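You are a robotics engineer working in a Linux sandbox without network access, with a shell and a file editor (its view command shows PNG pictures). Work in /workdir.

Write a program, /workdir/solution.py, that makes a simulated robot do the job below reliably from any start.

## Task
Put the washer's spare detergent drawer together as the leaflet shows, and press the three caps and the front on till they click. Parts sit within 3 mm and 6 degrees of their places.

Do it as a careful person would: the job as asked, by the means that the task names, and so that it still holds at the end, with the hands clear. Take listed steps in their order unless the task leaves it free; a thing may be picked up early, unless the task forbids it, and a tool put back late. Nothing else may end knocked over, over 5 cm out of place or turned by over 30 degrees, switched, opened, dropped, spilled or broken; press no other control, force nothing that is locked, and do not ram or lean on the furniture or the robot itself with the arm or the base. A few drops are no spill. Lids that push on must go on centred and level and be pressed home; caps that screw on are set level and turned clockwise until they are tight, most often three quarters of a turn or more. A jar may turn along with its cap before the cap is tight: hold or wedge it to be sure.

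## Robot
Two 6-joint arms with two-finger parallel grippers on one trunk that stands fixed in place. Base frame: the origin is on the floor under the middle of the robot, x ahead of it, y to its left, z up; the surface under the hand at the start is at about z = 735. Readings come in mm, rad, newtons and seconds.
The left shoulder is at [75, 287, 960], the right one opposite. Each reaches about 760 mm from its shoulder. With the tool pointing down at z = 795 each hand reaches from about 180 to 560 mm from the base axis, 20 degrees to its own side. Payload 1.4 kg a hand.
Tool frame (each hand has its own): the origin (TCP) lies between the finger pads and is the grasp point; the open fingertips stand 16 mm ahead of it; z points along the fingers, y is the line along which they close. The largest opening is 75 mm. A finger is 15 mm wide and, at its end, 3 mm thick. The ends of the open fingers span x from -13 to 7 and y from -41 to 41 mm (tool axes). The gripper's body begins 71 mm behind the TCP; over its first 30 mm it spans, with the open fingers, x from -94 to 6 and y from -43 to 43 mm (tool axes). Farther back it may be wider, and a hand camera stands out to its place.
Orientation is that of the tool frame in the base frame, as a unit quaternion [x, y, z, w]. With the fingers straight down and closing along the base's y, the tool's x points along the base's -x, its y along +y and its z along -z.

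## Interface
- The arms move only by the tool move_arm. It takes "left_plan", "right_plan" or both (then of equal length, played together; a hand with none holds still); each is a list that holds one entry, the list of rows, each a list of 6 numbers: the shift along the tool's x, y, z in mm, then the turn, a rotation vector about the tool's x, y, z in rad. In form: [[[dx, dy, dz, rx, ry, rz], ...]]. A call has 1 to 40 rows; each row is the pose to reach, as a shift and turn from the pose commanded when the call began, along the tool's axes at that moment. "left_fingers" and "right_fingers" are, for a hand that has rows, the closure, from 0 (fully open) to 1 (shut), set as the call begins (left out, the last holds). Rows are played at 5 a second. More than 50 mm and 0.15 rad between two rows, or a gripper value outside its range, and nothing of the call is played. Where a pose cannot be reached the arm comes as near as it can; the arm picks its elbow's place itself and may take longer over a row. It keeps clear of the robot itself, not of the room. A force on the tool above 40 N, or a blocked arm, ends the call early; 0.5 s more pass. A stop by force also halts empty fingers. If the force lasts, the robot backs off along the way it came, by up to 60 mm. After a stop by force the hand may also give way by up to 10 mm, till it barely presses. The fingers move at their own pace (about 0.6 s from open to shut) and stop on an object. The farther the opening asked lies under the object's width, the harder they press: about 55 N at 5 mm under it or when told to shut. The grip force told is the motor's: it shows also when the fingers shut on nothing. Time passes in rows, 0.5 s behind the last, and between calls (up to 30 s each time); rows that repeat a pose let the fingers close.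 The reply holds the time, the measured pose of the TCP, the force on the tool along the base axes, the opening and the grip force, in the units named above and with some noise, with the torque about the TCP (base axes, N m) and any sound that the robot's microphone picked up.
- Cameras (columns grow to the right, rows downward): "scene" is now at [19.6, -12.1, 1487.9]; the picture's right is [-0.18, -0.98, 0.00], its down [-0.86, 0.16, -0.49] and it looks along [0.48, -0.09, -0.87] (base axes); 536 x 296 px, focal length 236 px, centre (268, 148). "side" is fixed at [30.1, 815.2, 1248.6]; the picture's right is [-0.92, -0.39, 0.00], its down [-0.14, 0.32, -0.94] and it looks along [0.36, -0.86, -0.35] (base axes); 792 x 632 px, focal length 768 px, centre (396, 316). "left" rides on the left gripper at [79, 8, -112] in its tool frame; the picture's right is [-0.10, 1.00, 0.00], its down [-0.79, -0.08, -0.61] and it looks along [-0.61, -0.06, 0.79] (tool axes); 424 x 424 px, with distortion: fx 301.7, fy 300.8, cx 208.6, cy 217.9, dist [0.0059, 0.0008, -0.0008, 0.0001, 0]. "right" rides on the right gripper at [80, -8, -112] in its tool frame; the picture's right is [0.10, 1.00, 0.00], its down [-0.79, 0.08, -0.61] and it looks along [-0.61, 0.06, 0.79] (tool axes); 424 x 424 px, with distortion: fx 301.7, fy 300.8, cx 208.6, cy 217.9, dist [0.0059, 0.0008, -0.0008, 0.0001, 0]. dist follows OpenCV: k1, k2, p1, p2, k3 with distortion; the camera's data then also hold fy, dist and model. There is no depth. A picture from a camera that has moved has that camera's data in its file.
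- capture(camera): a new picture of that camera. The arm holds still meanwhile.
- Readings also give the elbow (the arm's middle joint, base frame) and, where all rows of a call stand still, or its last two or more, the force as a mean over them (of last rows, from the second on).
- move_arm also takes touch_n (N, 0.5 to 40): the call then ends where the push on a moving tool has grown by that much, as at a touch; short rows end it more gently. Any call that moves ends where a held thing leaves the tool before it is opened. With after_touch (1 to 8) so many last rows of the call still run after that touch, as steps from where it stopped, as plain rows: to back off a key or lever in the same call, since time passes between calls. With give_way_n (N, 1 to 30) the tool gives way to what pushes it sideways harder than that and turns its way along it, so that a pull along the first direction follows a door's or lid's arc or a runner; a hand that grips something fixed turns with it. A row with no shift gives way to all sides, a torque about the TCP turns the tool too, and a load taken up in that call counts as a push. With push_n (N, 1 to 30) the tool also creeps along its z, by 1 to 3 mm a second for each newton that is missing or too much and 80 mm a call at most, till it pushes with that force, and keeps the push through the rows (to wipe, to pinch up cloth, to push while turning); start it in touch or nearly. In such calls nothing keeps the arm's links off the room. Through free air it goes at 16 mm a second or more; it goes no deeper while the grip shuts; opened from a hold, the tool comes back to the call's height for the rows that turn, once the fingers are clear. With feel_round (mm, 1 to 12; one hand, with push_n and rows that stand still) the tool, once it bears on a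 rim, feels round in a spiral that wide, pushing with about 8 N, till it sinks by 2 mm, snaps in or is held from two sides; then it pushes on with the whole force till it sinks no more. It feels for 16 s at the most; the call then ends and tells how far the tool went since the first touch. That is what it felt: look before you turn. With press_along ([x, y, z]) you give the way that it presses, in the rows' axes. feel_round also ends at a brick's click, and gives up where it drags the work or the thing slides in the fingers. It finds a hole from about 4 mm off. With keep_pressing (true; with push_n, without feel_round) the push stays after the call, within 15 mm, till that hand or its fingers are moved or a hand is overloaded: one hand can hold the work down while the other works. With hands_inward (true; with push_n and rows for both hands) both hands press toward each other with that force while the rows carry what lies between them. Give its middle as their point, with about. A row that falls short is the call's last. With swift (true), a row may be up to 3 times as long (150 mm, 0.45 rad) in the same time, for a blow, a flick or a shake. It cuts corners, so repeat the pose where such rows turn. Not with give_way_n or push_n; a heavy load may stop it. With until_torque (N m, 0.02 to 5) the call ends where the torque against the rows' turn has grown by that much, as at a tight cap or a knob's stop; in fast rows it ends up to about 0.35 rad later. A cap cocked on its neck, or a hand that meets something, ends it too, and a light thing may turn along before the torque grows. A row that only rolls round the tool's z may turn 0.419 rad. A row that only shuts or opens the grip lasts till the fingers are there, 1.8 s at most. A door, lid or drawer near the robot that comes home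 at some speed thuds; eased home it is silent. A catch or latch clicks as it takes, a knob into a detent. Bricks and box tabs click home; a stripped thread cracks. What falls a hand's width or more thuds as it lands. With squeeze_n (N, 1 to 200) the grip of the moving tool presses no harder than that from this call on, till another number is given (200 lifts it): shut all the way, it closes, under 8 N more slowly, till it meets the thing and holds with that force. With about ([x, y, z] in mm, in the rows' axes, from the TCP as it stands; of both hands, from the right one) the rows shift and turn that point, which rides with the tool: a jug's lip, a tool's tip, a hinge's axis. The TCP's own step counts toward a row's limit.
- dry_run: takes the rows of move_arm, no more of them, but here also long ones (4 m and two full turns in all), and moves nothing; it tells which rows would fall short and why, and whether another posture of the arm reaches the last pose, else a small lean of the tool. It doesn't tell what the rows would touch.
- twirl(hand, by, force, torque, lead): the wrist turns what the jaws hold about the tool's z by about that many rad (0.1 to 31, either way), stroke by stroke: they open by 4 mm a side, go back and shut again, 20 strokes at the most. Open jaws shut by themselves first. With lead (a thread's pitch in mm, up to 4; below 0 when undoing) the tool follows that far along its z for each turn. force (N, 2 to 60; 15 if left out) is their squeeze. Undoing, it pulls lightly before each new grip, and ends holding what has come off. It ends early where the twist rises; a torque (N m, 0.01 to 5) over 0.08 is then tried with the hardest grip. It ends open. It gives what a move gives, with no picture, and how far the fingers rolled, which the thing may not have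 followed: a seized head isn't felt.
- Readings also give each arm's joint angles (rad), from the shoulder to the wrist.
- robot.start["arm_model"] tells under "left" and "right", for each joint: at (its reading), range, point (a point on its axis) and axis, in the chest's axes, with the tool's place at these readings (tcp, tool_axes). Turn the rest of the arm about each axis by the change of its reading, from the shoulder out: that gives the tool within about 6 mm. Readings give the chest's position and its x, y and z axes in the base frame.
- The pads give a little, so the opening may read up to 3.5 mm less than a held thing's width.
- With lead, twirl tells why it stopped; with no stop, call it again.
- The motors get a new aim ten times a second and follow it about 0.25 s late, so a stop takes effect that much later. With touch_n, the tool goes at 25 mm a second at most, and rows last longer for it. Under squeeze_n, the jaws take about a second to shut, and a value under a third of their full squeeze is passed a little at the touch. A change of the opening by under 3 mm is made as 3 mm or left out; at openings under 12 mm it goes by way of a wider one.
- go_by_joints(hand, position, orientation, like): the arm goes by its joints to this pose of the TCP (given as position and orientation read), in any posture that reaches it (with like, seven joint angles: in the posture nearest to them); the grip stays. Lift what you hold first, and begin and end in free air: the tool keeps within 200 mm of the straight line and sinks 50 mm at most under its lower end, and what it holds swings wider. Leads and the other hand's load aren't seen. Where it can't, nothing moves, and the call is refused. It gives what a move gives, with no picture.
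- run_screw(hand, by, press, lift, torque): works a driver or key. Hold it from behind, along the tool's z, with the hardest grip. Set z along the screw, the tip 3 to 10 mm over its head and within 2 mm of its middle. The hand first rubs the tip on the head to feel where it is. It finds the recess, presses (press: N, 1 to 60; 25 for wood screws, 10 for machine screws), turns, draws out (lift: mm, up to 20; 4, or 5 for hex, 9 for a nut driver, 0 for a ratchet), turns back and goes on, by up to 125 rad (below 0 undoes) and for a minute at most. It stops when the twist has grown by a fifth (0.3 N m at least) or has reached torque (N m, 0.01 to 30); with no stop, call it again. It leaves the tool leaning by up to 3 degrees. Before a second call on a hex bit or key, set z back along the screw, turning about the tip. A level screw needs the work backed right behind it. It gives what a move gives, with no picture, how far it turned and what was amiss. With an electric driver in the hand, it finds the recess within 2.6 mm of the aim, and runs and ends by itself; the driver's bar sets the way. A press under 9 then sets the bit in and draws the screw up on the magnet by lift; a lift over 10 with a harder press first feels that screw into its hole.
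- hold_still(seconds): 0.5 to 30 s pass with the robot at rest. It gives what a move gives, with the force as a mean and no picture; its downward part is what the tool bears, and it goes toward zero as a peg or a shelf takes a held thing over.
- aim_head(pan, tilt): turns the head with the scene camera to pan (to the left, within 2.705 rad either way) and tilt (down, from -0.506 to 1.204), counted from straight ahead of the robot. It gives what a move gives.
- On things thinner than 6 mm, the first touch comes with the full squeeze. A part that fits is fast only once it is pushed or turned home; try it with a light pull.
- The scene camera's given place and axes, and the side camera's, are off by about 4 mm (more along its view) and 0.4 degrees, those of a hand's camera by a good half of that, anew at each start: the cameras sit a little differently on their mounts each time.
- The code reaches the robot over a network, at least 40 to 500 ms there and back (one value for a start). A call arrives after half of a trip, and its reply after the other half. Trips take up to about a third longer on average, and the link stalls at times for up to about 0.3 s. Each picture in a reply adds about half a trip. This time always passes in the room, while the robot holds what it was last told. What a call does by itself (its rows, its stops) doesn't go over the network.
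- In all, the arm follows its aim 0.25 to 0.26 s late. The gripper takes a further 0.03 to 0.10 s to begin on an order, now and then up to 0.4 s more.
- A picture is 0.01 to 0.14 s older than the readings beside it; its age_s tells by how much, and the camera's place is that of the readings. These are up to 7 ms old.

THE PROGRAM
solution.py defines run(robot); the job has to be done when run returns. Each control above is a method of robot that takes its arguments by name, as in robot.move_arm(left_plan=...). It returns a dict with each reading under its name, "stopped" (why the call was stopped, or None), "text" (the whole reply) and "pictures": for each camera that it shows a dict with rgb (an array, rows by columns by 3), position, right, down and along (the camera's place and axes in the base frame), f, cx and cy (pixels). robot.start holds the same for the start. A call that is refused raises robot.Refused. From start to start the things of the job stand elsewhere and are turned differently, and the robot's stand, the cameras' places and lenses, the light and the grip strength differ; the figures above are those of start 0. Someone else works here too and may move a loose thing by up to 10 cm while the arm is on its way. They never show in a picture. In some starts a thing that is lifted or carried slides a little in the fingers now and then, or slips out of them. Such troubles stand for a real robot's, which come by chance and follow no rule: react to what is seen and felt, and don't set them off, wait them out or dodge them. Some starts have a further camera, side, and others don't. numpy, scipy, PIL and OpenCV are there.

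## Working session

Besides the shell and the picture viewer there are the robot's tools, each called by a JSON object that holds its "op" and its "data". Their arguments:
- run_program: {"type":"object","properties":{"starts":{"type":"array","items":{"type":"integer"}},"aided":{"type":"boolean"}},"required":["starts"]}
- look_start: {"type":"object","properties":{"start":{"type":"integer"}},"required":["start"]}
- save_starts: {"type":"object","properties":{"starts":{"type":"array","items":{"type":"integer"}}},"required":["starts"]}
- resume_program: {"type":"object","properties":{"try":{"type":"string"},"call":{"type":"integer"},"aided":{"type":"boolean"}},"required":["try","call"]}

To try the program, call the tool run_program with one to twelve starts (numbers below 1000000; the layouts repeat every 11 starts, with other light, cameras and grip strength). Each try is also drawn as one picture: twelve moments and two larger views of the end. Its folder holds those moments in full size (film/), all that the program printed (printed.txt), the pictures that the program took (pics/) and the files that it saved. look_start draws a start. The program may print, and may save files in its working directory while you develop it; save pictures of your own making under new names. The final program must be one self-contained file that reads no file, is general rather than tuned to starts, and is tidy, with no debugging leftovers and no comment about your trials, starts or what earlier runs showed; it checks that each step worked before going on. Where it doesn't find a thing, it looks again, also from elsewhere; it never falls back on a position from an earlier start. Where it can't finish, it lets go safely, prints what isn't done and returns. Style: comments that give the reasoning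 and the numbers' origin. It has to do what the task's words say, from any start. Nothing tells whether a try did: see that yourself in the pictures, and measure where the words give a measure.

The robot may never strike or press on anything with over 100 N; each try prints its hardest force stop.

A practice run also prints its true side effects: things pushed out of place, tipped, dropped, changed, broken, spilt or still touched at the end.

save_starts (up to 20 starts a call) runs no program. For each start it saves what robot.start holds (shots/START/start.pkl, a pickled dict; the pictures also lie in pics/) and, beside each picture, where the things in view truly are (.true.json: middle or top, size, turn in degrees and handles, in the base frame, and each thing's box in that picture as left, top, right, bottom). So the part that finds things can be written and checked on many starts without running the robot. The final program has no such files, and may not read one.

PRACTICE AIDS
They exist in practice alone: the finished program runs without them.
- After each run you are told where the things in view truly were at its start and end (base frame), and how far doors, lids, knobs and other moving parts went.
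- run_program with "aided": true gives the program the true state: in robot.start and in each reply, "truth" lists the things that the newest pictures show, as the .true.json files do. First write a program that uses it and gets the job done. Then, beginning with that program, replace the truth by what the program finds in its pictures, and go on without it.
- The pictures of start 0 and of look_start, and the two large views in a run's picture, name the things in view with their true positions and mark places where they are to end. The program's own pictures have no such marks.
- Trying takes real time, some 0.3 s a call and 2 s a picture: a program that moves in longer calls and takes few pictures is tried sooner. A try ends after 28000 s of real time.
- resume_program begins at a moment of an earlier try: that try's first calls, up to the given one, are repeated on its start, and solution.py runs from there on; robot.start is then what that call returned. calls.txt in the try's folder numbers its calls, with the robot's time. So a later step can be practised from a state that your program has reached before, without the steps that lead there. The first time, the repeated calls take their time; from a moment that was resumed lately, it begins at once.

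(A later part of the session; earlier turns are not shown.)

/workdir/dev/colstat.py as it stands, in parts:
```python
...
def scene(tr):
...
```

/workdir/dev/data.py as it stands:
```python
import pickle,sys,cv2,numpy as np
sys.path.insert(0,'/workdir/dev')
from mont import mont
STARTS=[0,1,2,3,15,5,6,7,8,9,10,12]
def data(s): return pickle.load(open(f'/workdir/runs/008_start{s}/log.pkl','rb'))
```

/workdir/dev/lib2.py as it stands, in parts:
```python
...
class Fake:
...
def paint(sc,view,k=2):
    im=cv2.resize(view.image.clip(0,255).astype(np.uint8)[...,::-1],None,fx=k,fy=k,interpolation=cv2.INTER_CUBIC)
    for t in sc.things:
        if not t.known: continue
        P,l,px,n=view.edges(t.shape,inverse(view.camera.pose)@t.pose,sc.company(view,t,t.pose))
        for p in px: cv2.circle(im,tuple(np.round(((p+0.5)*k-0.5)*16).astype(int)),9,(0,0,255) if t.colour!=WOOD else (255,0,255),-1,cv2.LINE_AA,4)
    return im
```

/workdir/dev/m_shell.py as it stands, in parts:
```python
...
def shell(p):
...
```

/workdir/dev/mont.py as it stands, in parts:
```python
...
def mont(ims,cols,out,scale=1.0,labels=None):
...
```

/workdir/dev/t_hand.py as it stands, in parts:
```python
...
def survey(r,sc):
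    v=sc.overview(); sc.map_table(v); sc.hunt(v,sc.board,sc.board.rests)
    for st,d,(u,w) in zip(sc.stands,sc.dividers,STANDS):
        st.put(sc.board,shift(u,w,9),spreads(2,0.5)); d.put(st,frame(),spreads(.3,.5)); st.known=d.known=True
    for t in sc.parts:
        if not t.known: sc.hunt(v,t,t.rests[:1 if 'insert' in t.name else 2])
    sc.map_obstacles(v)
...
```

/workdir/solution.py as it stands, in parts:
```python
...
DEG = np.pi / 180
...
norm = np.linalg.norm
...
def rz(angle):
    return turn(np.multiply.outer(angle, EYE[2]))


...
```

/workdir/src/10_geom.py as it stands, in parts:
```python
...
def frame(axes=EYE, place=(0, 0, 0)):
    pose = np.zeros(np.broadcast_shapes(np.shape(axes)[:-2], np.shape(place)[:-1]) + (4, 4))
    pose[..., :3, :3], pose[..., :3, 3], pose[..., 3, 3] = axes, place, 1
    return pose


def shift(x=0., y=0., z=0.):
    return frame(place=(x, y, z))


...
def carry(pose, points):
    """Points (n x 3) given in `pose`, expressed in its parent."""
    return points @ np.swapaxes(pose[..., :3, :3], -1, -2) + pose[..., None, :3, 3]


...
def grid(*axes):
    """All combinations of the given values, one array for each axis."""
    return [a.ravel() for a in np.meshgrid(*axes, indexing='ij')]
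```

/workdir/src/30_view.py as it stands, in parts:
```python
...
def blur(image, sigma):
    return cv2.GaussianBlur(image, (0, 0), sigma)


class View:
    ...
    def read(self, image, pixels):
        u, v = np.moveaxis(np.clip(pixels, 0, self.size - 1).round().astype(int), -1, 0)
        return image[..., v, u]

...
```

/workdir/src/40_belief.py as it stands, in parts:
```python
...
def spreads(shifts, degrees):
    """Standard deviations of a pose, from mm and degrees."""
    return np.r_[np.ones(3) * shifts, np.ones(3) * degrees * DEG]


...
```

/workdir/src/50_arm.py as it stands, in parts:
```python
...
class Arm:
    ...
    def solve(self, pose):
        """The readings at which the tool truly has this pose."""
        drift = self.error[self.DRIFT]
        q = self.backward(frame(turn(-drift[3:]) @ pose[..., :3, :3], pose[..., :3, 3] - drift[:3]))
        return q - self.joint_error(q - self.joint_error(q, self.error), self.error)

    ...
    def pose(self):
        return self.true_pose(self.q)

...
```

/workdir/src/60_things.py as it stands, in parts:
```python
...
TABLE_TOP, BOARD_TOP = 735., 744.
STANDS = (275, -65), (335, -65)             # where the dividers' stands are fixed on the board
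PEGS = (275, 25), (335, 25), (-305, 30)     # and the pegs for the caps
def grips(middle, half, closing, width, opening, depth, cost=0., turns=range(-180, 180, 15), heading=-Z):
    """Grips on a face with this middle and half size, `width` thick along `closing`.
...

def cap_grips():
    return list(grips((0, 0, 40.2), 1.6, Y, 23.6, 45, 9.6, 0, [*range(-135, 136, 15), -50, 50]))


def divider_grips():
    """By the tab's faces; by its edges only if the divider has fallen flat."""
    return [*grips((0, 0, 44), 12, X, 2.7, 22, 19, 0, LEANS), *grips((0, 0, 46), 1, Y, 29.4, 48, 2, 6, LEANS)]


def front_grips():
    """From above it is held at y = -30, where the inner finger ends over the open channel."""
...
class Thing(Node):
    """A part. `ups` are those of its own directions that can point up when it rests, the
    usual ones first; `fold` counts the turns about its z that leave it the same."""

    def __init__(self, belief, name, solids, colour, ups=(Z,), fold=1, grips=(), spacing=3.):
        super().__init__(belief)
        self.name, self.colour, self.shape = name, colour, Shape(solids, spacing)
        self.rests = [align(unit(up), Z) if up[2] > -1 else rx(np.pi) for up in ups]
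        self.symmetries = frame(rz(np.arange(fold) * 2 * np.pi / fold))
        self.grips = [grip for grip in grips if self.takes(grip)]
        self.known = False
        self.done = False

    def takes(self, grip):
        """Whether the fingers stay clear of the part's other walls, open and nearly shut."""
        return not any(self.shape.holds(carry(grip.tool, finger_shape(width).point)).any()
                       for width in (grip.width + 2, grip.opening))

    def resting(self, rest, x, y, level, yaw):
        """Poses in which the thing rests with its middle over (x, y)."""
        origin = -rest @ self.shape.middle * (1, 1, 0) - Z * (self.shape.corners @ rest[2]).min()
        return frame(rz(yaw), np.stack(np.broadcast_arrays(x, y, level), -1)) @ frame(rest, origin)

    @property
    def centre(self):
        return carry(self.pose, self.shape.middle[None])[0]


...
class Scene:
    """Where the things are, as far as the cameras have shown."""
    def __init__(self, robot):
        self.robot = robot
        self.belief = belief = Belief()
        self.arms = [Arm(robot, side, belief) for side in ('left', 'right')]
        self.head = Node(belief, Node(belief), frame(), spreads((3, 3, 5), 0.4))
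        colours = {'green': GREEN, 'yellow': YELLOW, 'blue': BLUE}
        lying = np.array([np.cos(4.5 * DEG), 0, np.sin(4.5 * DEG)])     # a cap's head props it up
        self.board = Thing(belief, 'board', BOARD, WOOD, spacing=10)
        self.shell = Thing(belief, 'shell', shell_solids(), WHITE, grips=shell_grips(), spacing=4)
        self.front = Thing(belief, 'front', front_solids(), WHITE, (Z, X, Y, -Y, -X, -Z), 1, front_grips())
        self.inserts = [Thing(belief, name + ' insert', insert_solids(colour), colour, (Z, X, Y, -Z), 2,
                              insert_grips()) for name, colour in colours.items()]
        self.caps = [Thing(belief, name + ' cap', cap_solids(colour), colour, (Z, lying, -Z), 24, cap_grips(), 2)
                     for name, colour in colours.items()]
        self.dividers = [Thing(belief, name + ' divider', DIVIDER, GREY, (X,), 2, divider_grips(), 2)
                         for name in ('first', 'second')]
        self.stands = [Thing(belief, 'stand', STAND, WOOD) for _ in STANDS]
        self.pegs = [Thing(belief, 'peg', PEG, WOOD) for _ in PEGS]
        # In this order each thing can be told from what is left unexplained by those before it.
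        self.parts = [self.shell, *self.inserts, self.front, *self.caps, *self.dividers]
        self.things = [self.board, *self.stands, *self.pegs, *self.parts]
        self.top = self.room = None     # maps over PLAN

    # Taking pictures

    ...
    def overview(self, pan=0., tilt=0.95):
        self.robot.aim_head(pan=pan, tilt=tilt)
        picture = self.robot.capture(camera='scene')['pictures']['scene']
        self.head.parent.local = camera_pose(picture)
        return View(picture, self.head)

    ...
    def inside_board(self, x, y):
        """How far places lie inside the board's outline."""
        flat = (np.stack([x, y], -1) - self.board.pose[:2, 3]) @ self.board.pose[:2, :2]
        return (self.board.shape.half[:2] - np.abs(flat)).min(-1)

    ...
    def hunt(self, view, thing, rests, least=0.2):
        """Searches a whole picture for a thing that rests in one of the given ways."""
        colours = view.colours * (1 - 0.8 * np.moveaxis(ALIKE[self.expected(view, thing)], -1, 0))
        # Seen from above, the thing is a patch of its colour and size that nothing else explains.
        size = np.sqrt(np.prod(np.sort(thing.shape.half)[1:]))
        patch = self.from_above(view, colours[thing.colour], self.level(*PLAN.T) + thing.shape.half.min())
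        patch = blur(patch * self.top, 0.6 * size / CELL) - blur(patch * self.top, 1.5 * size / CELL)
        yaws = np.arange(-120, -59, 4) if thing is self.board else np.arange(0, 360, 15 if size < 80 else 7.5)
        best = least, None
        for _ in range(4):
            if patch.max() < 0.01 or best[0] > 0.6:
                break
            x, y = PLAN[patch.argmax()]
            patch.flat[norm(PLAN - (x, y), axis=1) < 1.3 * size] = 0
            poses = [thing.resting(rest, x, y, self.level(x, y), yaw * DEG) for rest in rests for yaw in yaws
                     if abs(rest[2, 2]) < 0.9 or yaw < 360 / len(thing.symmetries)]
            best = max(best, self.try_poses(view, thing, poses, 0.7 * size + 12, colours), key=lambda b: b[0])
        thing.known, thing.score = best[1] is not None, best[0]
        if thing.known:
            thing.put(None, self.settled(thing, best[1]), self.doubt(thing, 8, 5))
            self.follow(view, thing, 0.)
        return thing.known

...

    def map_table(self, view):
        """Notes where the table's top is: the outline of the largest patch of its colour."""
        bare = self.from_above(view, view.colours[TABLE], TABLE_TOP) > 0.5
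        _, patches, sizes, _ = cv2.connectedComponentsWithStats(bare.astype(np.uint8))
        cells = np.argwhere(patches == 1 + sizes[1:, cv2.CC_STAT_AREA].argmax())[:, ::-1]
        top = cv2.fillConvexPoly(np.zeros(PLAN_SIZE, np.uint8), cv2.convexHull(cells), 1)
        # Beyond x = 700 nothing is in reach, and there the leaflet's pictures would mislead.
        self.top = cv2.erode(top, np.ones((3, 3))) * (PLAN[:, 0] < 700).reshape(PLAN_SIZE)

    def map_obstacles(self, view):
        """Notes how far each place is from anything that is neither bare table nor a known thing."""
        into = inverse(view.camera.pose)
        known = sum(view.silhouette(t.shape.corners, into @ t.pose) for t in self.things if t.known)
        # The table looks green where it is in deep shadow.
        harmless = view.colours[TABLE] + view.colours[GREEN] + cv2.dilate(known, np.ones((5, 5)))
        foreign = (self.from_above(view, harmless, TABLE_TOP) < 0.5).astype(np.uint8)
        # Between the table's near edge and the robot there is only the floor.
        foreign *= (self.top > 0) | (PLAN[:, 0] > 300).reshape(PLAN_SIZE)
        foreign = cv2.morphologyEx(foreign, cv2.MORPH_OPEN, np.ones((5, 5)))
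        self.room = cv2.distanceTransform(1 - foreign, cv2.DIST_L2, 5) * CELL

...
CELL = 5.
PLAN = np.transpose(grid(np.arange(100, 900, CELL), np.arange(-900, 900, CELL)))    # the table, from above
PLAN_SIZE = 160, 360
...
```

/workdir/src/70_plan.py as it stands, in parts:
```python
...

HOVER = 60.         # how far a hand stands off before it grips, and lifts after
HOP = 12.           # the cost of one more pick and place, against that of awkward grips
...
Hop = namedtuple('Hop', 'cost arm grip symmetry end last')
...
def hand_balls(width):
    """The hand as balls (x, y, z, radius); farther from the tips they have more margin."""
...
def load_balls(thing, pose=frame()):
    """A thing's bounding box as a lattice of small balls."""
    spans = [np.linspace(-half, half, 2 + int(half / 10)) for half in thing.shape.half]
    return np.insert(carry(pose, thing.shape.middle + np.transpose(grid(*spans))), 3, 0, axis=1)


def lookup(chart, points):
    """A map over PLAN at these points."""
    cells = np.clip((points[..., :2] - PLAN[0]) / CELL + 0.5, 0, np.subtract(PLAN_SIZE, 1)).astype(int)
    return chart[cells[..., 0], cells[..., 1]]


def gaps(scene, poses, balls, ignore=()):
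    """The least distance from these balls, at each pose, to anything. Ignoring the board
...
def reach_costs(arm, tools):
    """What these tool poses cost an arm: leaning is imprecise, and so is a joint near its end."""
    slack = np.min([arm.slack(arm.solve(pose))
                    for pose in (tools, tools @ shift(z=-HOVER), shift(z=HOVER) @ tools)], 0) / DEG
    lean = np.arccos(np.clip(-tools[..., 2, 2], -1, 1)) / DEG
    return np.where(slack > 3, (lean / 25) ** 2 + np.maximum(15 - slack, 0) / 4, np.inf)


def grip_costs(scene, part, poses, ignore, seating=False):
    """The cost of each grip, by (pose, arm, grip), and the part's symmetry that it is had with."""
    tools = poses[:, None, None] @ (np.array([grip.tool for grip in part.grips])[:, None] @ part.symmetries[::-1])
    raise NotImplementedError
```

```bash
cd /workdir; export OMP_NUM_THREADS=1
python3 - <<'E'
p='src/70_plan.py'; s=open(p).read()
s=s[:s.index('def grip_costs')]
s+='''def grip_costs(scene, part, poses, ignore, seating=False):
    """The cost of each grip by (pose, arm, grip), and the number of the symmetry that gives it."""
    costs = np.full((len(poses), 2, len(part.grips), len(part.symmetries)), np.inf)
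    for number, grip in enumerate(part.grips):
        tools = poses[:, None] @ part.symmetries @ grip.tool
        lean = np.arccos(np.clip(-tools[..., 2, 2], -1, 1)) / DEG
        upright = lean < 56
        if not upright.any():
            continue
        tools, lean = tools[upright], lean[upright]
        cost = np.array([reach_costs(arm, tools) for arm in scene.arms])
        reached = np.isfinite(cost).any(0)
        gap = gaps(scene, tools[reached], hand_balls(grip.width + 8 if seating else grip.opening), ignore)
        cost[:, reached] += np.where(gap > 0, np.maximum(6 - gap, 0), np.inf)
        # A part goes into its seat best with its plain grip and the fingers straight down.
        cost += 20 * grip.cost + lean if seating else grip.cost
        for side in 0, 1:
            costs[:, side, number][upright] = cost[side]
    return costs.min(-1), costs.argmin(-1)


def spare_places(scene, part, rests):
    """Resting poses at the roomiest spots within easy reach: to the left, middle and right."""
    x, y = grid(np.arange(260, 441, 20.), np.arange(-460, 461, 20.))
    spots = frame(place=np.c_[x, y, scene.level(x, y) + 15])
    size = norm(np.sort(part.shape.half)[1:])
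    room = gaps(scene, spots, np.zeros((1, 4)), (part, scene.board)) - size
    room = np.minimum(room, norm(spots[:, :2, 3] - scene.site, axis=1) - 150 - size)
    level = (np.abs(scene.inside_board(x, y)) > size + 5) & (lookup(scene.top, spots[:, :3, 3]) > size + 15)
    # Both arms work best about 30 cm from their bases.
    merit = np.where(level & (room > 15), room - 0.3 * np.abs(np.hypot(x - 60, np.abs(y) - 300) - 300), -np.inf)
    places = []
    for zone in (y > 150, np.abs(y) <= 150, y < -150):
        for _ in range(2):
            best = np.where(zone, merit, -np.inf).argmax()
            if zone[best] and np.isfinite(merit[best]):
                zone = zone & (np.hypot(x - x[best], y - y[best]) > 70)
                places += [part.resting(rest, x[best], y[best], scene.level(x[best], y[best]), yaw * DEG)
                           for rest in rests for yaw in range(0, 360, 30)
                           if abs(rest[2, 2]) < 0.9 or yaw < 360 / len(part.symmetries)]
    return np.reshape(places, (-1, 4, 4))


def plan(scene, part, goals, prices=0., host=None, ignore=()):
    """The first hop of the cheapest chain of picks and places that takes a part to one of
    `goals`; these are its seat if `host` is given. A part in a hand keeps its grip."""
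    ignore = (part, *ignore)
    start, symmetry = (table[0] for table in grip_costs(scene, part, part.pose[None], ignore))
    for side, arm in enumerate(scene.arms):
        # A hand that is already there is left there, unless another grip is clearly better.
        tools = part.pose @ part.symmetries[symmetry[side]] @ [grip.tool for grip in part.grips]
        start[side] += 1.5 * np.minimum(norm(arm.solve(tools) - arm.q, axis=1) / (45 * DEG), 1)
    costs, turns = grip_costs(scene, part, goals, (*ignore, scene.shell, host) if host else ignore, bool(host))
    ends, values = goals, np.zeros(len(goals)) + prices
    if (start + (costs + values[:, None, None]).min(0)).min() > HOP and np.isfinite(start).any():
        places = spare_places(scene, part, part.rests[:part.steady])
        more = grip_costs(scene, part, places, ignore)
        ends, costs, turns = (np.concatenate(pair) for pair in zip((goals, costs, turns), (places, *more)))
        values = np.r_[values, np.full(len(places), np.inf)]
        for _ in range(3):
            onward = (costs + values[:, None, None]).min(0)
            values[len(goals):] = HOP + (more[0] + onward).min((1, 2))
    total = start + costs + values[:, None, None]
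    end, side, grip = np.unravel_index(total.argmin(), total.shape)
    return Hop(total.min(), scene.arms[side], part.grips[grip], part.symmetries[symmetry[side, grip]],
               ends[end] @ part.symmetries[turns[end, side, grip]], end < len(goals))


def shell_sites(scene):
    """Level places for the drawer that lie lengthwise between the arms, with what each costs,
    and for each the loose parts that are in the way."""
    x, y, yaw = grid(np.arange(260, 421, 10.), np.arange(-60, 61, 20.), np.r_[-120:-59:10, 60:121:10] * DEG)
    poses = frame(rz(yaw), np.c_[x, y, scene.level(x, y)])
    outline = load_balls(scene.shell)
    outline = np.vstack([outline, outline[outline[:, 0] > 110] + (25, 0, 0, 0)])     # with the front on
    points = carry(poses, outline[outline[:, 2] < 1, :3])
    inside = scene.inside_board(points[..., 0], points[..., 1])
    level = ((inside.min(1) > 3) | (inside.max(1) < -8)) & (lookup(scene.top, points).min(1) > 5)
    prices = (np.abs(x - 300) / 20 + np.abs(y) / 20 + np.abs(np.cos(yaw)) * 4)[level]
    poses = poses[level]
    fixed = gaps(scene, poses, outline, (scene.board, *scene.parts))
    loose = scene.parts[1:-2]
    near = np.transpose([gaps(scene, poses, outline, [t for t in scene.things if t is not part]) for part in loose])
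    crowding = near < np.minimum(fixed, 25)[:, None]
    prices += np.maximum(30 - fixed, 0) + 2 * HOP * crowding.sum(1)
    order = [i for i in np.argsort(prices) if fixed[i] > 8]
    return poses[order], prices[order], [list(itertools.compress(loose, row)) for row in crowding[order]]
'''
open(p,'w').write(s)
p='src/60_things.py'; s=open(p).read()
s=s.replace('''    """A part. `ups` are those of its own directions that can point up when it rests, the
    usual ones first; `fold` counts the turns about its z that leave it the same."""

    def __init__(self, belief, name, solids, colour, ups=(Z,), fold=1, grips=(), spacing=3.):
        super().__init__(belief)
''','''    """A part. `ups` are those of its own directions that can point up when it rests; it is
    set down only on the first `steady` of them. `fold` counts the turns about its z that
    leave it the same."""

    def __init__(self, belief, name, solids, colour, ups=(Z,), steady=1, fold=1, grips=(), spacing=3.):
        super().__init__(belief)
        self.steady = steady
''')
s=s.replace("(Z, X, Y, -Y, -X, -Z), 1, front_grips())","(Z, X, Y, -Y, -X, -Z), 4, 1, front_grips())")
s=s.replace("colour, (Z, X, Y, -Z), 2,\n","colour, (Z, X, Y, -Z), 3, 2,\n")
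s=s.replace("(Z, lying, -Z), 24, cap_grips(), 2)","(Z, lying, -Z), 2, 24, cap_grips(), 2)")
s=s.replace("GREY, (X,), 2, divider_grips(), 2)","GREY, (X,), 1, 2, divider_grips(), 2)")
s=s.replace("""        self.top = self.room = None     # maps over PLAN
""","""        self.top = self.room = None     # maps over PLAN
        self.site = np.zeros(2)         # where the drawer is put together
""")
s=s.replace('''        """Notes where the table's top is: the outline of the largest patch of its colour."""''','''        """Notes how far inside the table's top each place is; the top is the outline of the
        largest patch of its colour."""''')
s=s.replace("""        self.top = cv2.erode(top, np.ones((3, 3))) * (PLAN[:, 0] < 700).reshape(PLAN_SIZE)
""","""        top = cv2.erode(top, np.ones((3, 3))) * (PLAN[:, 0] < 700).reshape(PLAN_SIZE)
        self.top = cv2.distanceTransform(top, cv2.DIST_L2, 5) * CELL
""")
s=s.replace("""        patch = blur(patch * self.top, 0.6 * size / CELL) - blur(patch * self.top, 1.5 * size / CELL)
""","""        patch *= self.top > 0
        patch = blur(patch, 0.6 * size / CELL) - blur(patch, 1.5 * size / CELL)
""")
s=s.replace("""    def map_table(self, view):""","""    def survey(self, view):
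        \"\"\"The first search: the table, the board with what is fixed on it, then the parts.\"\"\"
        self.map_table(view)
        if not self.hunt(view, self.board, self.board.rests):
            return False
        for fixture, (x, y) in zip(self.stands + self.pegs, STANDS + PEGS):
            fixture.put(self.board, shift(x, y, BOARD_TOP - TABLE_TOP), spreads(2, 0.5))
            fixture.known = True
        for divider, stand in zip(self.dividers, self.stands):
            divider.put(stand, frame(), spreads(0.5, 0.7))
            divider.known = True
        for part in self.parts[:-2]:
            self.hunt(view, part, part.rests[:1 if part in self.inserts else 2])
        self.map_obstacles(view)
        return True

    def map_table(self, view):""")
open(p,'w').write(s)
E
cat > dev/t_plan.py <<'E'
from lib2 import *
def seat(sc,p):
    if p in sc.dividers: return sc.shell, shift(SLOTS[sc.dividers.index(p)],-30.25,3)
    if p in sc.inserts: return sc.shell, shift(POCKETS[p.colour],30.75,3.35)
    if p in sc.caps: return sc.inserts[sc.caps.index(p)], shift(0,0,8)
    return sc.shell, shift(122.55,0,0.5)
def do(sc,p,goals,prices=0.,host=None):
    out=[]
    for k in range(5):
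        t0=time.time(); h=plan(sc,p,goals,prices,host)
        T0=p.pose@h.symmetry@h.grip.tool; T1=h.end@h.grip.tool
        ln=lambda T:np.degrees(np.arccos(np.clip(-T[2,2],-1,1)))
        out.append('%s c%.0f w%.0f l%.0f>%.0f%s %.1fs'%(h.arm.side[0],h.cost,h.grip.width,ln(T0),ln(T1),'' if h.last else ' @%d,%d'%tuple(h.end[:2,3]),time.time()-t0))
        if not np.isfinite(h.cost): out.append('FAIL!!!!'); p.put(None,goals[0],spreads(1,1)); break
        p.put(None,h.end,spreads(1,1))
        if h.last: break
    print('   ',p.name,' ; '.join(out),flush=True)
for s in STARTS[int(sys.argv[1]):11:2]:
    r=Fake(s); sc=Scene(r); sc.survey(sc.overview())
    t0=time.time(); poses,prices,bl=shell_sites(sc)
    yaw=lambda T:np.degrees(np.arctan2(T[1,0],T[0,0]))
    print(s,'shell',sc.shell.pose[:2,3].round(),round(yaw(sc.shell.pose)),'sites',len(poses),poses[0][:3,3],round(yaw(poses[0])),prices[0].round(1),[b.name for b in bl[0]],'%.1fs'%(time.time()-t0))
    sc.site=poses[0][:2,3]
    for b in bl[0]: do(sc,b,spare_places(sc,b,b.rests[:1]))
    poses,prices,bl=shell_sites(sc); ok=[i for i,b in enumerate(bl) if not b][:60]
    do(sc,sc.shell,poses[ok],prices[ok]-prices[ok].min()); sc.site=sc.shell.pose[:2,3]; print('      ->',sc.shell.pose[:3,3],round(yaw(sc.shell.pose)))
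    for step in sc.dividers,sc.inserts,sc.caps,[sc.front]:
        for p in step:
            h,l=seat(sc,p); do(sc,p,(h.pose@l)[None],0.,h)
E
cd dev; (python3 t_plan.py 0 > o0.txt 2>&1 &); python3 t_plan.py 1 > o1.txt 2>&1; sleep 15; cat o0.txt o1.txt
```

```text
0 shell [447. -33.] -81 sites 19 [270. -60. 735.] -90 14.5 [] 0.0s
    shell r c2 w3 l0>0 0.1s
      -> [270. -60. 735.] -90
    first divider r c132 w29 l0>0 0.1s
    second divider r c132 w29 l0>0 0.1s
    green insert l c17 w56 l12>15 0.5s
    yellow insert l c6 w56 l1>0 0.1s
    blue insert l c31 w56 l21>30 @340,380 0.4s ; l c17 w56 l15>15 0.5s
    green cap r c43 w24 l11>10 @320,-480 0.7s ; r c23 w24 l40>45 @320,-460 0.7s ; r c2 w24 l0>0 0.1s
    yellow cap r c2 w24 l0>0 0.1s
    blue cap l c2 w24 l1>0 0.1s
    front r c61 w53 l45>45 @344,-470 0.3s ; r c41 w27 l45>45 @323,-461 0.3s ; r c17 w27 l15>15 0.3s
2 shell [454. 235.] -12 sites 350 [300.   0. 735.] 90 0.0 [] 0.1s
    shell l c2 w3 l0>0 0.2s
      -> [300.   0. 735.] -90
    first divider r c143 w29 l15>15 0.1s
    second divider r c128 w29 l0>0 0.1s
    green insert l c17 w56 l13>15 0.5s
    yellow insert l c17 w56 l27>30 @280,-260 0.4s ; r c2 w56 l0>0 0.1s
    blue insert l c38 w56 l54>30 @371,319 0.4s ; l c20 w56 l45>45 @360,300 0.4s ; l c2 w56 l0>0 0.1s
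    green cap r c63 w24 l18>19 @360,-239 0.5s ; r c42 w24 l5>5 @378,-270 0.5s ; l c23 w24 l40>45 @360,300 0.5s ; l c2 w24 l0>0 0.1s
    yellow cap r c16 w24 l31>30 @360,-260 0.5s ; r c2 w24 l0>0 0.1s
    blue cap l c50 w24 l33>34 @340,379 0.5s ; l c24 w24 l36>50 @360,300 0.6s ; l c2 w24 l0>0 0.1s
    front l c43 w53 l46>45 @361,416 0.3s ; l c22 w27 l45>45 @336,398 0.3s ; l c2 w27 l0>0 0.1s
15 shell [454. -10.] -91 sites 56 [290.   0. 735.] -90 0.5 [] 0.0s
    shell l c2 w3 l15>15 0.2s
      -> [290.   0. 735.] -90
    first divider r c20 w3 l15>15 0.1s
    second divider r c19 w3 l15>15 0.1s
    green insert l c17 w56 l16>15 0.4s
    yellow insert l c17 w56 l11>15 0.4s
    blue insert r c20 w3 l27>30 @320,-460 0.4s ; r c3 w56 l0>0 0.1s
    green cap l cinf w24 l141>135 0.1s ; FAIL!!!!
    yellow cap r c2 w24 l2>0 0.1s
    blue cap l c2 w24 l1>0 0.1s
    front r c20 w27 l16>15 0.2s
6 shell [547.   1.] 78 sites 130 [300.   0. 735.] -90 0.0 [] 0.1s
    shell r c6 w3 l30>30 0.2s
      -> [300.   0. 735.] 90
    first divider r c2 w3 l0>0 0.1s
    second divider r c2 w3 l0>0 0.1s
    green insert l c21 w3 l36>45 @320,440 0.4s ; l c2 w56 l0>0 0.1s
    yellow insert l c4 w56 l2>0 0.1s
    blue insert l c3 w56 l1>0 0.2s
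    green cap r c2 w24 l0>0 0.1s
    yellow cap l cinf w24 l138>135 0.1s ; FAIL!!!!
    blue cap l c23 w24 l41>45 @340,380 0.7s ; l c2 w24 l0>0 0.1s
    front r c29 w27 l0>0 @303,-461 0.2s ; r c17 w27 l15>15 0.2s
8 shell [582.  42.] 74 sites 513 [300.   0. 735.] -90 0.0 [] 0.2s
    shell r c9 w3 l45>45 0.2s
      -> [300.   0. 735.] 80
    first divider r c2 w3 l0>0 0.1s
    second divider r c2 w3 l0>0 0.1s
    green insert l c2 w56 l2>0 0.1s
    yellow insert l c2 w56 l1>0 0.1s
    blue insert l c15 w56 l7>15 @360,300 0.4s ; l c3 w56 l0>0 0.1s
    green cap r c43 w24 l3>5 @358,-409 0.5s ; r c23 w24 l40>45 @340,-420 0.5s ; r c2 w24 l0>0 0.1s
    yellow cap r c3 w24 l1>0 0.1s
    blue cap l cinf w24 l140>135 0.1s ; FAIL!!!!
    front r c16 w27 l11>15 @343,-420 0.3s ; r c3 w27 l0>0 0.1s
10 shell [594.  45.] 3 sites 320 [300.   0. 735.] -90 0.0 [] 0.1s
    shell l c6 w3 l30>30 0.2s
      -> [300.   0. 735.] -90
    first divider r c2 w3 l0>0 0.1s
    second divider r c2 w3 l0>0 0.1s
    green insert l c17 w56 l14>15 0.4s
    yellow insert l c17 w56 l16>15 0.4s
    blue insert l c22 w3 l42>45 @360,300 0.4s ; l c2 w56 l0>0 0.1s
    green cap r c29 w24 l36>50 @340,-400 0.4s ; r c2 w24 l0>0 0.1s
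    yellow cap r c3 w24 l1>0 0.1s
    blue cap l c23 w24 l41>45 @360,300 0.4s ; l c2 w24 l0>0 0.1s
    front r c44 w53 l45>45 @364,-410 0.3s ; r c23 w27 l45>45 @336,-400 0.2s ; r c3 w27 l0>0 0.1s
1 shell [ 519. -126.] -90 sites 459 [300.   0. 735.] 90 0.0 [] 0.1s
    shell r c2 w3 l15>15 0.2s
      -> [300.   0. 735.] -90
    first divider r c2 w3 l0>0 0.1s
    second divider r c3 w3 l0>0 0.1s
    green insert r c2 w56 l1>0 0.1s
    yellow insert l c21 w56 l31>30 @360,300 0.4s ; l c6 w56 l0>0 0.1s
    blue insert l c21 w56 l41>45 @360,300 0.4s ; l c2 w56 l0>0 0.1s
    green cap l cinf w24 l139>135 0.1s ; FAIL!!!!
    yellow cap r c16 w24 l15>15 @300,-460 0.4s ; r c2 w24 l0>0 0.1s
    blue cap l c23 w24 l40>45 @360,300 0.5s ; l c2 w24 l0>0 0.1s
    front r c42 w53 l45>45 @364,-310 0.3s ; r c22 w27 l45>45 @296,-458 0.3s ; r c2 w27 l0>0 0.1s
3 shell [456. -55.] -87 sites 44 [280.   0. 735.] 90 1.0 [] 0.0s
    shell r c2 w3 l0>0 0.1s
      -> [280.   0. 735.] -90
    first divider r c128 w29 l0>0 0.1s
    second divider r c128 w29 l0>0 0.1s
    green insert l c20 w56 l42>45 @440,-140 0.5s ; r c2 w56 l0>0 0.1s
    yellow insert l c6 w56 l3>0 0.1s
    blue insert l c16 w56 l27>30 @340,360 0.5s ; l c2 w56 l0>0 0.1s
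    green cap r c41 w24 l24>19 @440,-160 0.6s ; l c23 w24 l40>45 @360,340 0.7s ; l c2 w24 l0>0 0.1s
    yellow cap r c2 w24 l1>0 0.1s
    blue cap l c2 w24 l1>0 0.1s
    front r c29 w27 l1>0 @303,-461 0.2s ; r c17 w27 l15>15 0.2s
5 shell [438. 243.] -38 sites 392 [300.   0. 735.] 90 0.0 [] 0.1s
    shell l c2 w3 l0>0 0.2s
      -> [300.   0. 735.] -90
    first divider r c143 w29 l15>15 0.1s
    second divider r c128 w29 l0>0 0.1s
    green insert l c23 w3 l36>45 @360,-260 0.4s ; r c2 w56 l0>0 0.1s
    yellow insert l c6 w56 l6>0 0.1s
    blue insert l c3 w56 l4>0 0.1s
    green cap r c16 w24 l15>15 @360,-260 0.5s ; r c2 w24 l0>0 0.1s
    yellow cap r c16 w24 l31>30 @360,-260 0.5s ; r c2 w24 l0>0 0.1s
    blue cap l c49 w24 l34>34 @340,379 0.6s ; l c24 w24 l36>50 @360,300 0.6s ; l c2 w24 l0>0 0.1s
    front l c43 w53 l45>45 @361,416 0.3s ; l c22 w27 l45>45 @336,398 0.3s ; l c2 w27 l0>0 0.1s
7 shell [504. 153.] -9 sites 470 [300.   0. 735.] 90 0.0 [] 0.1s
    shell l c2 w3 l0>0 0.2s
      -> [300.   0. 735.] -90
    first divider r c128 w29 l0>0 0.1s
    second divider r c2 w3 l0>0 0.1s
    green insert l c33 w70 l43>45 @360,-300 0.4s ; r c2 w56 l0>0 0.1s
    yellow insert l c8 w56 l3>0 0.1s
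    blue insert l c22 w3 l43>45 @360,300 0.4s ; l c2 w56 l0>0 0.1s
    green cap r c24 w24 l42>45 @360,-300 0.5s ; r c2 w24 l0>0 0.1s
    yellow cap r c16 w24 l30>30 @360,-300 0.5s ; r c2 w24 l0>0 0.1s
    blue cap l c45 w24 l20>19 @360,320 0.5s ; l c24 w24 l36>50 @360,300 0.5s ; l c2 w24 l0>0 0.1s
    front r c16 w27 l24>30 @363,-298 0.3s ; r c2 w27 l0>0 0.1s
9 shell [584.  41.] 5 sites 420 [300. -40. 735.] -90 2.0 [] 0.1s
    shell l c5 w3 l30>30 0.2s
      -> [300. -40. 735.] -90
    first divider r c2 w3 l0>0 0.1s
    second divider r c2 w3 l0>0 0.1s
    green insert r c17 w56 l33>30 @340,-400 0.5s ; r c2 w56 l0>0 0.1s
    yellow insert l c6 w56 l2>0 0.1s
    blue insert r c5 w56 l1>0 0.1s
    green cap r c24 w24 l41>45 @400,140 0.6s ; l c2 w24 l0>0 0.1s
    yellow cap r c3 w24 l1>0 0.1s
    blue cap l c24 w24 l41>45 @360,300 0.6s ; l c2 w24 l0>0 0.1s
    front r c60 w53 l18>15 @362,-413 0.2s ; r c43 w53 l45>45 @361,-416 0.3s ; r c22 w27 l45>45 @343,-400 0.2s ; r c2 w27 l0>0 0.1s
```

```bash
cd /workdir; export OMP_NUM_THREADS=1
python3 - <<'E'
p='src/70_plan.py'; s=open(p).read()
s=s.replace("HOVER = 60. ","HOVER = 45. ").replace("cost += 20 * grip.cost + lean if seating else grip.cost","cost += 20 * grip.cost + lean / 2 if seating else grip.cost")
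open(p,'w').write(s)
p='src/60_things.py'; s=open(p).read()
s=s.replace('''def cap_grips():
    return list(grips((0, 0, 40.2), 1.6, Y, 23.6, 45, 9.6, 0, [*range(-135, 136, 15), -50, 50]))
''','''def cap_grips():
    """By its head; by its two ends to fetch one that lies far off."""
    return [*grips((0, 0, 40.2), 1.6, Y, 23.6, 42, 9.6, 0, [*range(-135, 136, 15), -50, 50]),
            *grips((0, 0, 20.9), 11.8, Z, 41.8, 62, 15, 2, [0], X)]
''')
open(p,'w').write(s)
E
cat > dev/t_map.py <<'E'
from lib2 import *
def topview(sc):
    im=np.dstack([np.clip(sc.room*4,0,200),np.clip(sc.room*4,0,200),np.where(sc.top>0,200,80)]).astype(np.uint8)
    k=4; im=cv2.resize(im,None,fx=k,fy=k,interpolation=cv2.INTER_NEAREST)
    for t in sc.things:
        if not t.known: continue
        P=(carry(t.pose,t.shape.corners)[:,:2]-PLAN[0])/CELL*k+k/2
        cv2.polylines(im,[cv2.convexHull(P[:,::-1].astype(np.int32))],True,{GREEN:(0,140,0),YELLOW:(0,200,255),BLUE:(255,0,0)}.get(t.colour,(0,0,0)),2)
    return im[:130*k,40*k:320*k][::-1,::-1]
if __name__=='__main__':
    ims=[];lab=[]
    for s in eval(sys.argv[1]):
        r=Fake(s); sc=Scene(r); v=sc.overview(); sc.survey(v); ims+=[topview(sc),cv2.resize(paint(sc,v,2),(942,520))]; lab+=[s,s]
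    mont(ims,2,'/workdir/m.png',0.7,lab)
E
cd dev; python3 t_map.py "[0,1,6,8,15]"
```

```text
(no output)
```

View /workdir/m.png

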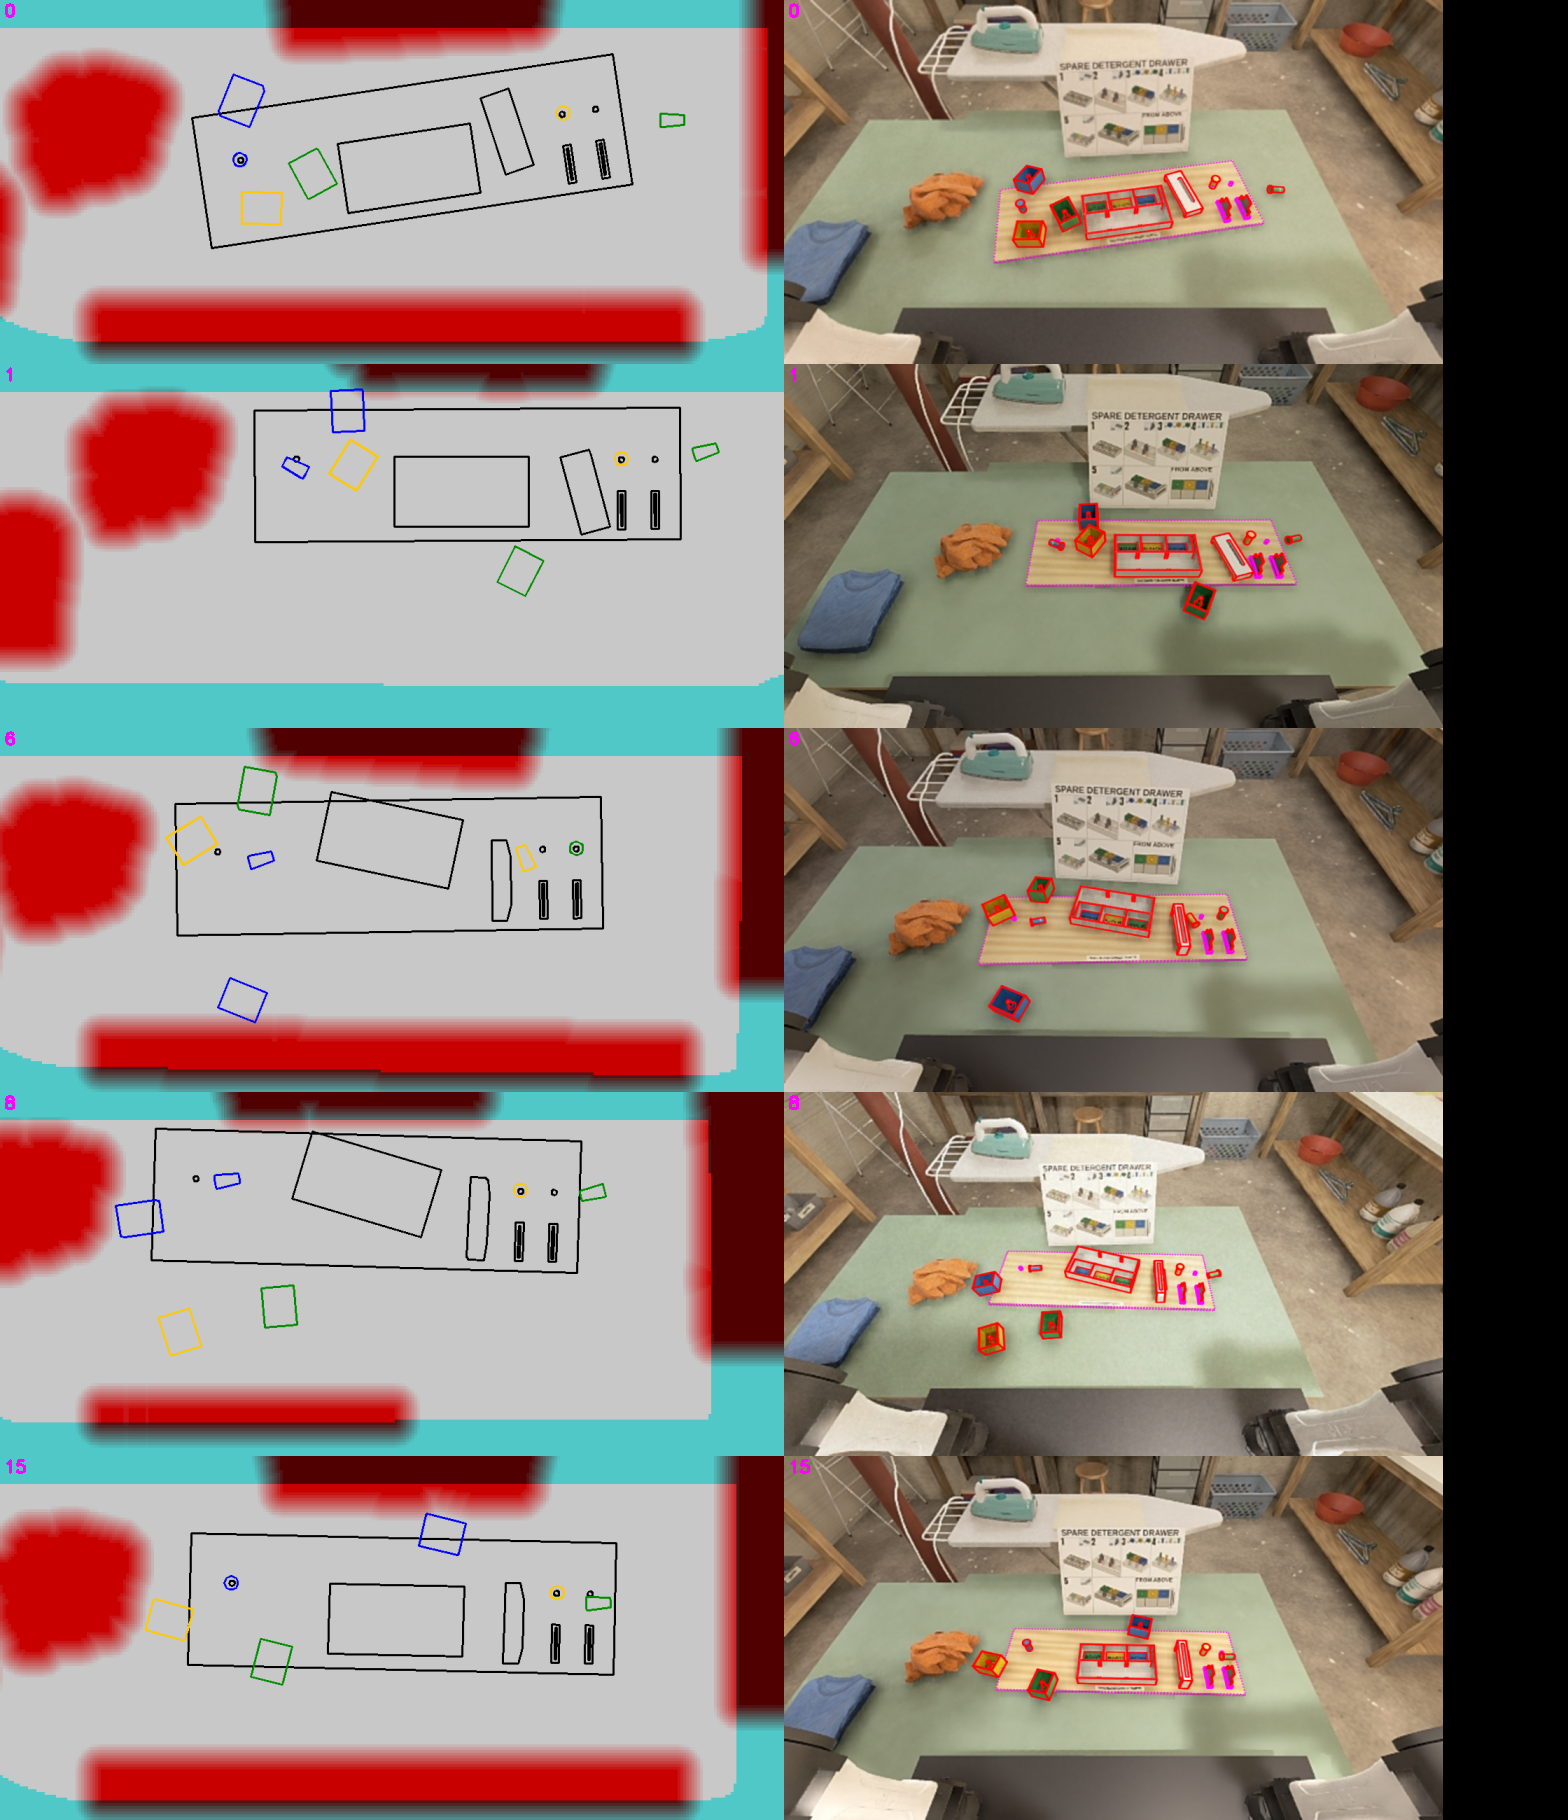

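```bash
cd /workdir; export OMP_NUM_THREADS=1
python3 - <<'E'
p='src/60_things.py'; s=open(p).read()
s=s.replace("""        # Between the table's near edge and the robot there is only the floor.
        foreign *= (self.top > 0) | (PLAN[:, 0] > 300).reshape(PLAN_SIZE)
""","""        # Nearer than x = 225 the picture shows the floor and the plate that carries the arms.
        foreign *= (PLAN[:, 0] > 225).reshape(PLAN_SIZE)
""")
s=s.replace("*grips((0, 0, 20.9), 11.8, Z, 41.8, 62, 15, 2, [0], X)]","*grips((0, 0, 20.9), 11.8, Z, 41.8, 62, 15, 2, [0], X)]")
open(p,'w').write(s)
E
cd dev; (python3 t_plan.py 0 > o0.txt 2>&1 &); python3 t_plan.py 1 > o1.txt 2>&1; sleep 8; cat o0.txt o1.txt | grep -v " c[2-6] w[0-9]* l[0-9]>0 ...s$" | cut -c1-170; cat o0.txt o1.txt | grep " ; " | cut -c1-170
```

```text
0 shell [447. -33.] -81 sites 49 [260.   0. 735.] 90 2.0 [] 0.0s
      -> [260.   0. 735.] -90
    first divider r c128 w29 l0>0 0.1s
    second divider r c128 w29 l0>0 0.1s
    green insert l c10 w56 l12>15 0.1s
    front r c65 w53 l45>45 @324,-470 0.2s ; r c45 w27 l15>15 @303,-486 0.2s ; r c30 w27 l45>45 @296,-380 0.2s ; r c10 w27 l15>15 0.1s
2 shell [454. 235.] -12 sites 350 [300.   0. 735.] 90 0.0 [] 0.1s
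      -> [300.   0. 735.] -90
    first divider r c136 w29 l15>15 0.1s
    green insert l c10 w56 l13>15 0.1s
    yellow insert l c10 w56 l12>15 0.1s
15 shell [454. -10.] -91 sites 106 [290.   0. 735.] -90 0.5 [] 0.0s
    shell l c2 w3 l15>15 0.2s
      -> [290.   0. 735.] -90
    second divider r c11 w3 l15>15 0.1s
    green insert l c10 w56 l16>15 0.1s
    yellow insert l c10 w56 l11>15 0.1s
    front r c12 w27 l16>15 0.1s
6 shell [547.   1.] 78 sites 217 [300.   0. 735.] -90 0.0 [] 0.1s
    shell r c5 w3 l30>30 0.2s
      -> [300.   0. 735.] 90
    front r c22 w27 l0>0 @303,-461 0.3s ; r c10 w27 l15>15 0.1s
8 shell [582.  42.] 74 sites 598 [300.   0. 735.] -90 0.0 [] 0.1s
    shell r c9 w3 l45>45 0.2s
      -> [300.   0. 735.] 80
    blue insert l c11 w56 l7>15 0.1s
10 shell [594.  45.] 3 sites 516 [300.   0. 735.] 90 0.0 [] 0.1s
    shell l c5 w3 l30>30 0.2s
      -> [300.   0. 735.] -90
    green insert l c10 w56 l14>15 0.1s
    yellow insert l c10 w56 l16>15 0.1s
1 shell [ 519. -126.] -90 sites 459 [300.   0. 735.] 90 0.0 [] 0.1s
    shell r c2 w3 l15>15 0.2s
      -> [300.   0. 735.] 90
    green insert r c10 w56 l16>15 0.1s
    front r c51 w53 l45>45 @364,-310 0.3s ; r c30 w27 l45>45 @296,-460 0.2s ; r c10 w27 l15>15 0.1s
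3 shell [456. -55.] -87 sites 90 [280.   0. 735.] 90 1.0 [] 0.0s
      -> [280.   0. 735.] -90
    first divider r c12 w3 l15>15 0.1s
    second divider r c128 w29 l0>0 0.1s
    front r c13 w27 l15>15 0.3s
5 shell [438. 243.] -38 sites 392 [300.   0. 735.] 90 0.0 [] 0.1s
      -> [300.   0. 735.] -90
    first divider r c136 w29 l15>15 0.1s
    green cap r c11 w24 l15>15 0.1s
    blue cap l cinf w24 l139>135 0.1s ; FAIL!!!!
7 shell [504. 153.] -9 sites 470 [300.   0. 735.] 90 0.0 [] 0.1s
      -> [300.   0. 735.] -90
    yellow insert l c7 w56 l3>0 0.1s
    yellow cap r c12 w24 l15>15 0.1s
9 shell [584.  41.] 5 sites 420 [300. -40. 735.] -90 2.0 [] 0.1s
    shell l c4 w3 l30>30 0.2s
      -> [300. -40. 735.] -90
    green insert l c10 w56 l18>15 0.1s
    blue insert l c16 w56 l21>30 @300,420 0.5s ; l c2 w56 l0>0 0.1s
    green cap r c43 w24 l11>10 @300,-480 0.7s ; r c23 w24 l40>45 @300,-460 0.7s ; r c2 w24 l0>0 0.1s
    front r c65 w53 l45>45 @324,-470 0.2s ; r c45 w27 l15>15 @303,-486 0.2s ; r c30 w27 l45>45 @296,-380 0.2s ; r c10 w27 l15>15 0.1s
    blue insert l c24 w3 l39>45 @360,300 0.5s ; l c2 w56 l0>0 0.1s
    green cap r c44 w42 l15>5 @378,-270 0.6s ; l c23 w24 l40>45 @360,300 0.6s ; l c2 w24 l0>0 0.1s
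    yellow cap r c16 w24 l31>30 @360,-260 0.6s ; r c2 w24 l0>0 0.1s
    blue cap l c50 w24 l33>34 @340,379 0.6s ; l c24 w24 l36>50 @360,300 0.6s ; l c2 w24 l0>0 0.1s
    front l c43 w53 l46>45 @361,416 0.3s ; l c22 w27 l45>45 @336,398 0.3s ; l c2 w27 l0>0 0.1s
    blue insert r c20 w3 l27>30 @300,-460 0.4s ; r c3 w56 l0>0 0.1s
    green cap r c43 w42 l6>5 @300,-480 0.8s ; r c23 w24 l40>45 @300,-460 0.8s ; r c2 w24 l0>0 0.1s
    green insert l c20 w56 l36>45 @300,460 0.4s ; l c2 w56 l0>0 0.1s
    yellow cap r c44 w42 l3>5 @280,-359 0.9s ; r c24 w24 l36>50 @340,300 0.8s ; l c2 w24 l0>0 0.1s
    blue cap l c23 w24 l41>45 @340,380 0.8s ; l c2 w24 l0>0 0.1s
    front r c22 w27 l0>0 @303,-461 0.3s ; r c10 w27 l15>15 0.1s
    green cap r c43 w24 l3>5 @358,-409 0.5s ; r c23 w24 l40>45 @340,-420 0.6s ; r c2 w24 l0>0 0.1s
    blue cap l c46 w42 l16>5 @370,281 0.5s ; l c23 w24 l40>45 @360,300 0.5s ; l c2 w24 l0>0 0.1s
    front r c16 w27 l11>15 @343,-420 0.3s ; r c3 w27 l0>0 0.1s
    blue insert l c22 w3 l42>45 @360,300 0.5s ; l c2 w56 l0>0 0.1s
    yellow insert l c16 w56 l31>30 @360,300 0.4s ; l c2 w56 l0>0 0.1s
    blue insert l c21 w56 l41>45 @360,300 0.4s ; l c3 w56 l0>0 0.1s
    green cap r c49 w42 l45>5 @300,-480 0.5s ; r c23 w24 l40>45 @300,-460 0.5s ; r c2 w24 l0>0 0.1s
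    blue cap l c23 w24 l40>45 @360,300 0.5s ; l c2 w24 l0>0 0.1s
    front r c51 w53 l45>45 @364,-310 0.3s ; r c30 w27 l45>45 @296,-460 0.2s ; r c10 w27 l15>15 0.1s
    green insert l c20 w56 l42>45 @440,-140 0.5s ; r c2 w56 l0>0 0.1s
    blue insert l c16 w56 l27>30 @340,360 0.6s ; l c2 w56 l0>0 0.1s
    green cap r c41 w24 l24>19 @440,-160 0.7s ; l c23 w24 l40>45 @360,340 0.7s ; l c2 w24 l0>0 0.1s
    green insert l c22 w3 l36>45 @360,-260 0.5s ; r c2 w56 l0>0 0.1s
    yellow cap r c16 w24 l31>30 @360,-260 0.6s ; r c2 w24 l0>0 0.1s
    blue cap l cinf w24 l139>135 0.1s ; FAIL!!!!
    front l c43 w53 l45>45 @361,416 0.3s ; l c22 w27 l45>45 @336,398 0.3s ; l c2 w27 l0>0 0.1s
    green insert l c24 w3 l43>45 @360,-300 0.4s ; r c2 w56 l0>0 0.1s
    blue insert l c22 w3 l43>45 @360,300 0.4s ; l c2 w56 l0>0 0.1s
    green cap r c24 w24 l42>45 @360,-300 0.6s ; r c2 w24 l0>0 0.1s
    blue cap l c45 w42 l16>5 @378,310 0.6s ; l c23 w24 l40>45 @360,300 0.6s ; l c2 w24 l0>0 0.1s
    front r c16 w27 l24>30 @363,-298 0.3s ; r c2 w27 l0>0 0.1s
    green cap r c24 w24 l41>45 @400,140 0.6s ; l c2 w24 l0>0 0.1s
    blue cap l c23 w24 l41>45 @360,300 0.6s ; l c2 w24 l0>0 0.1s
    front r c58 w53 l18>15 @362,-413 0.3s ; r c42 w53 l45>45 @361,-416 0.3s ; r c22 w27 l45>45 @343,-400 0.3s ; r c2 w27 l0>0 0.1s
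```

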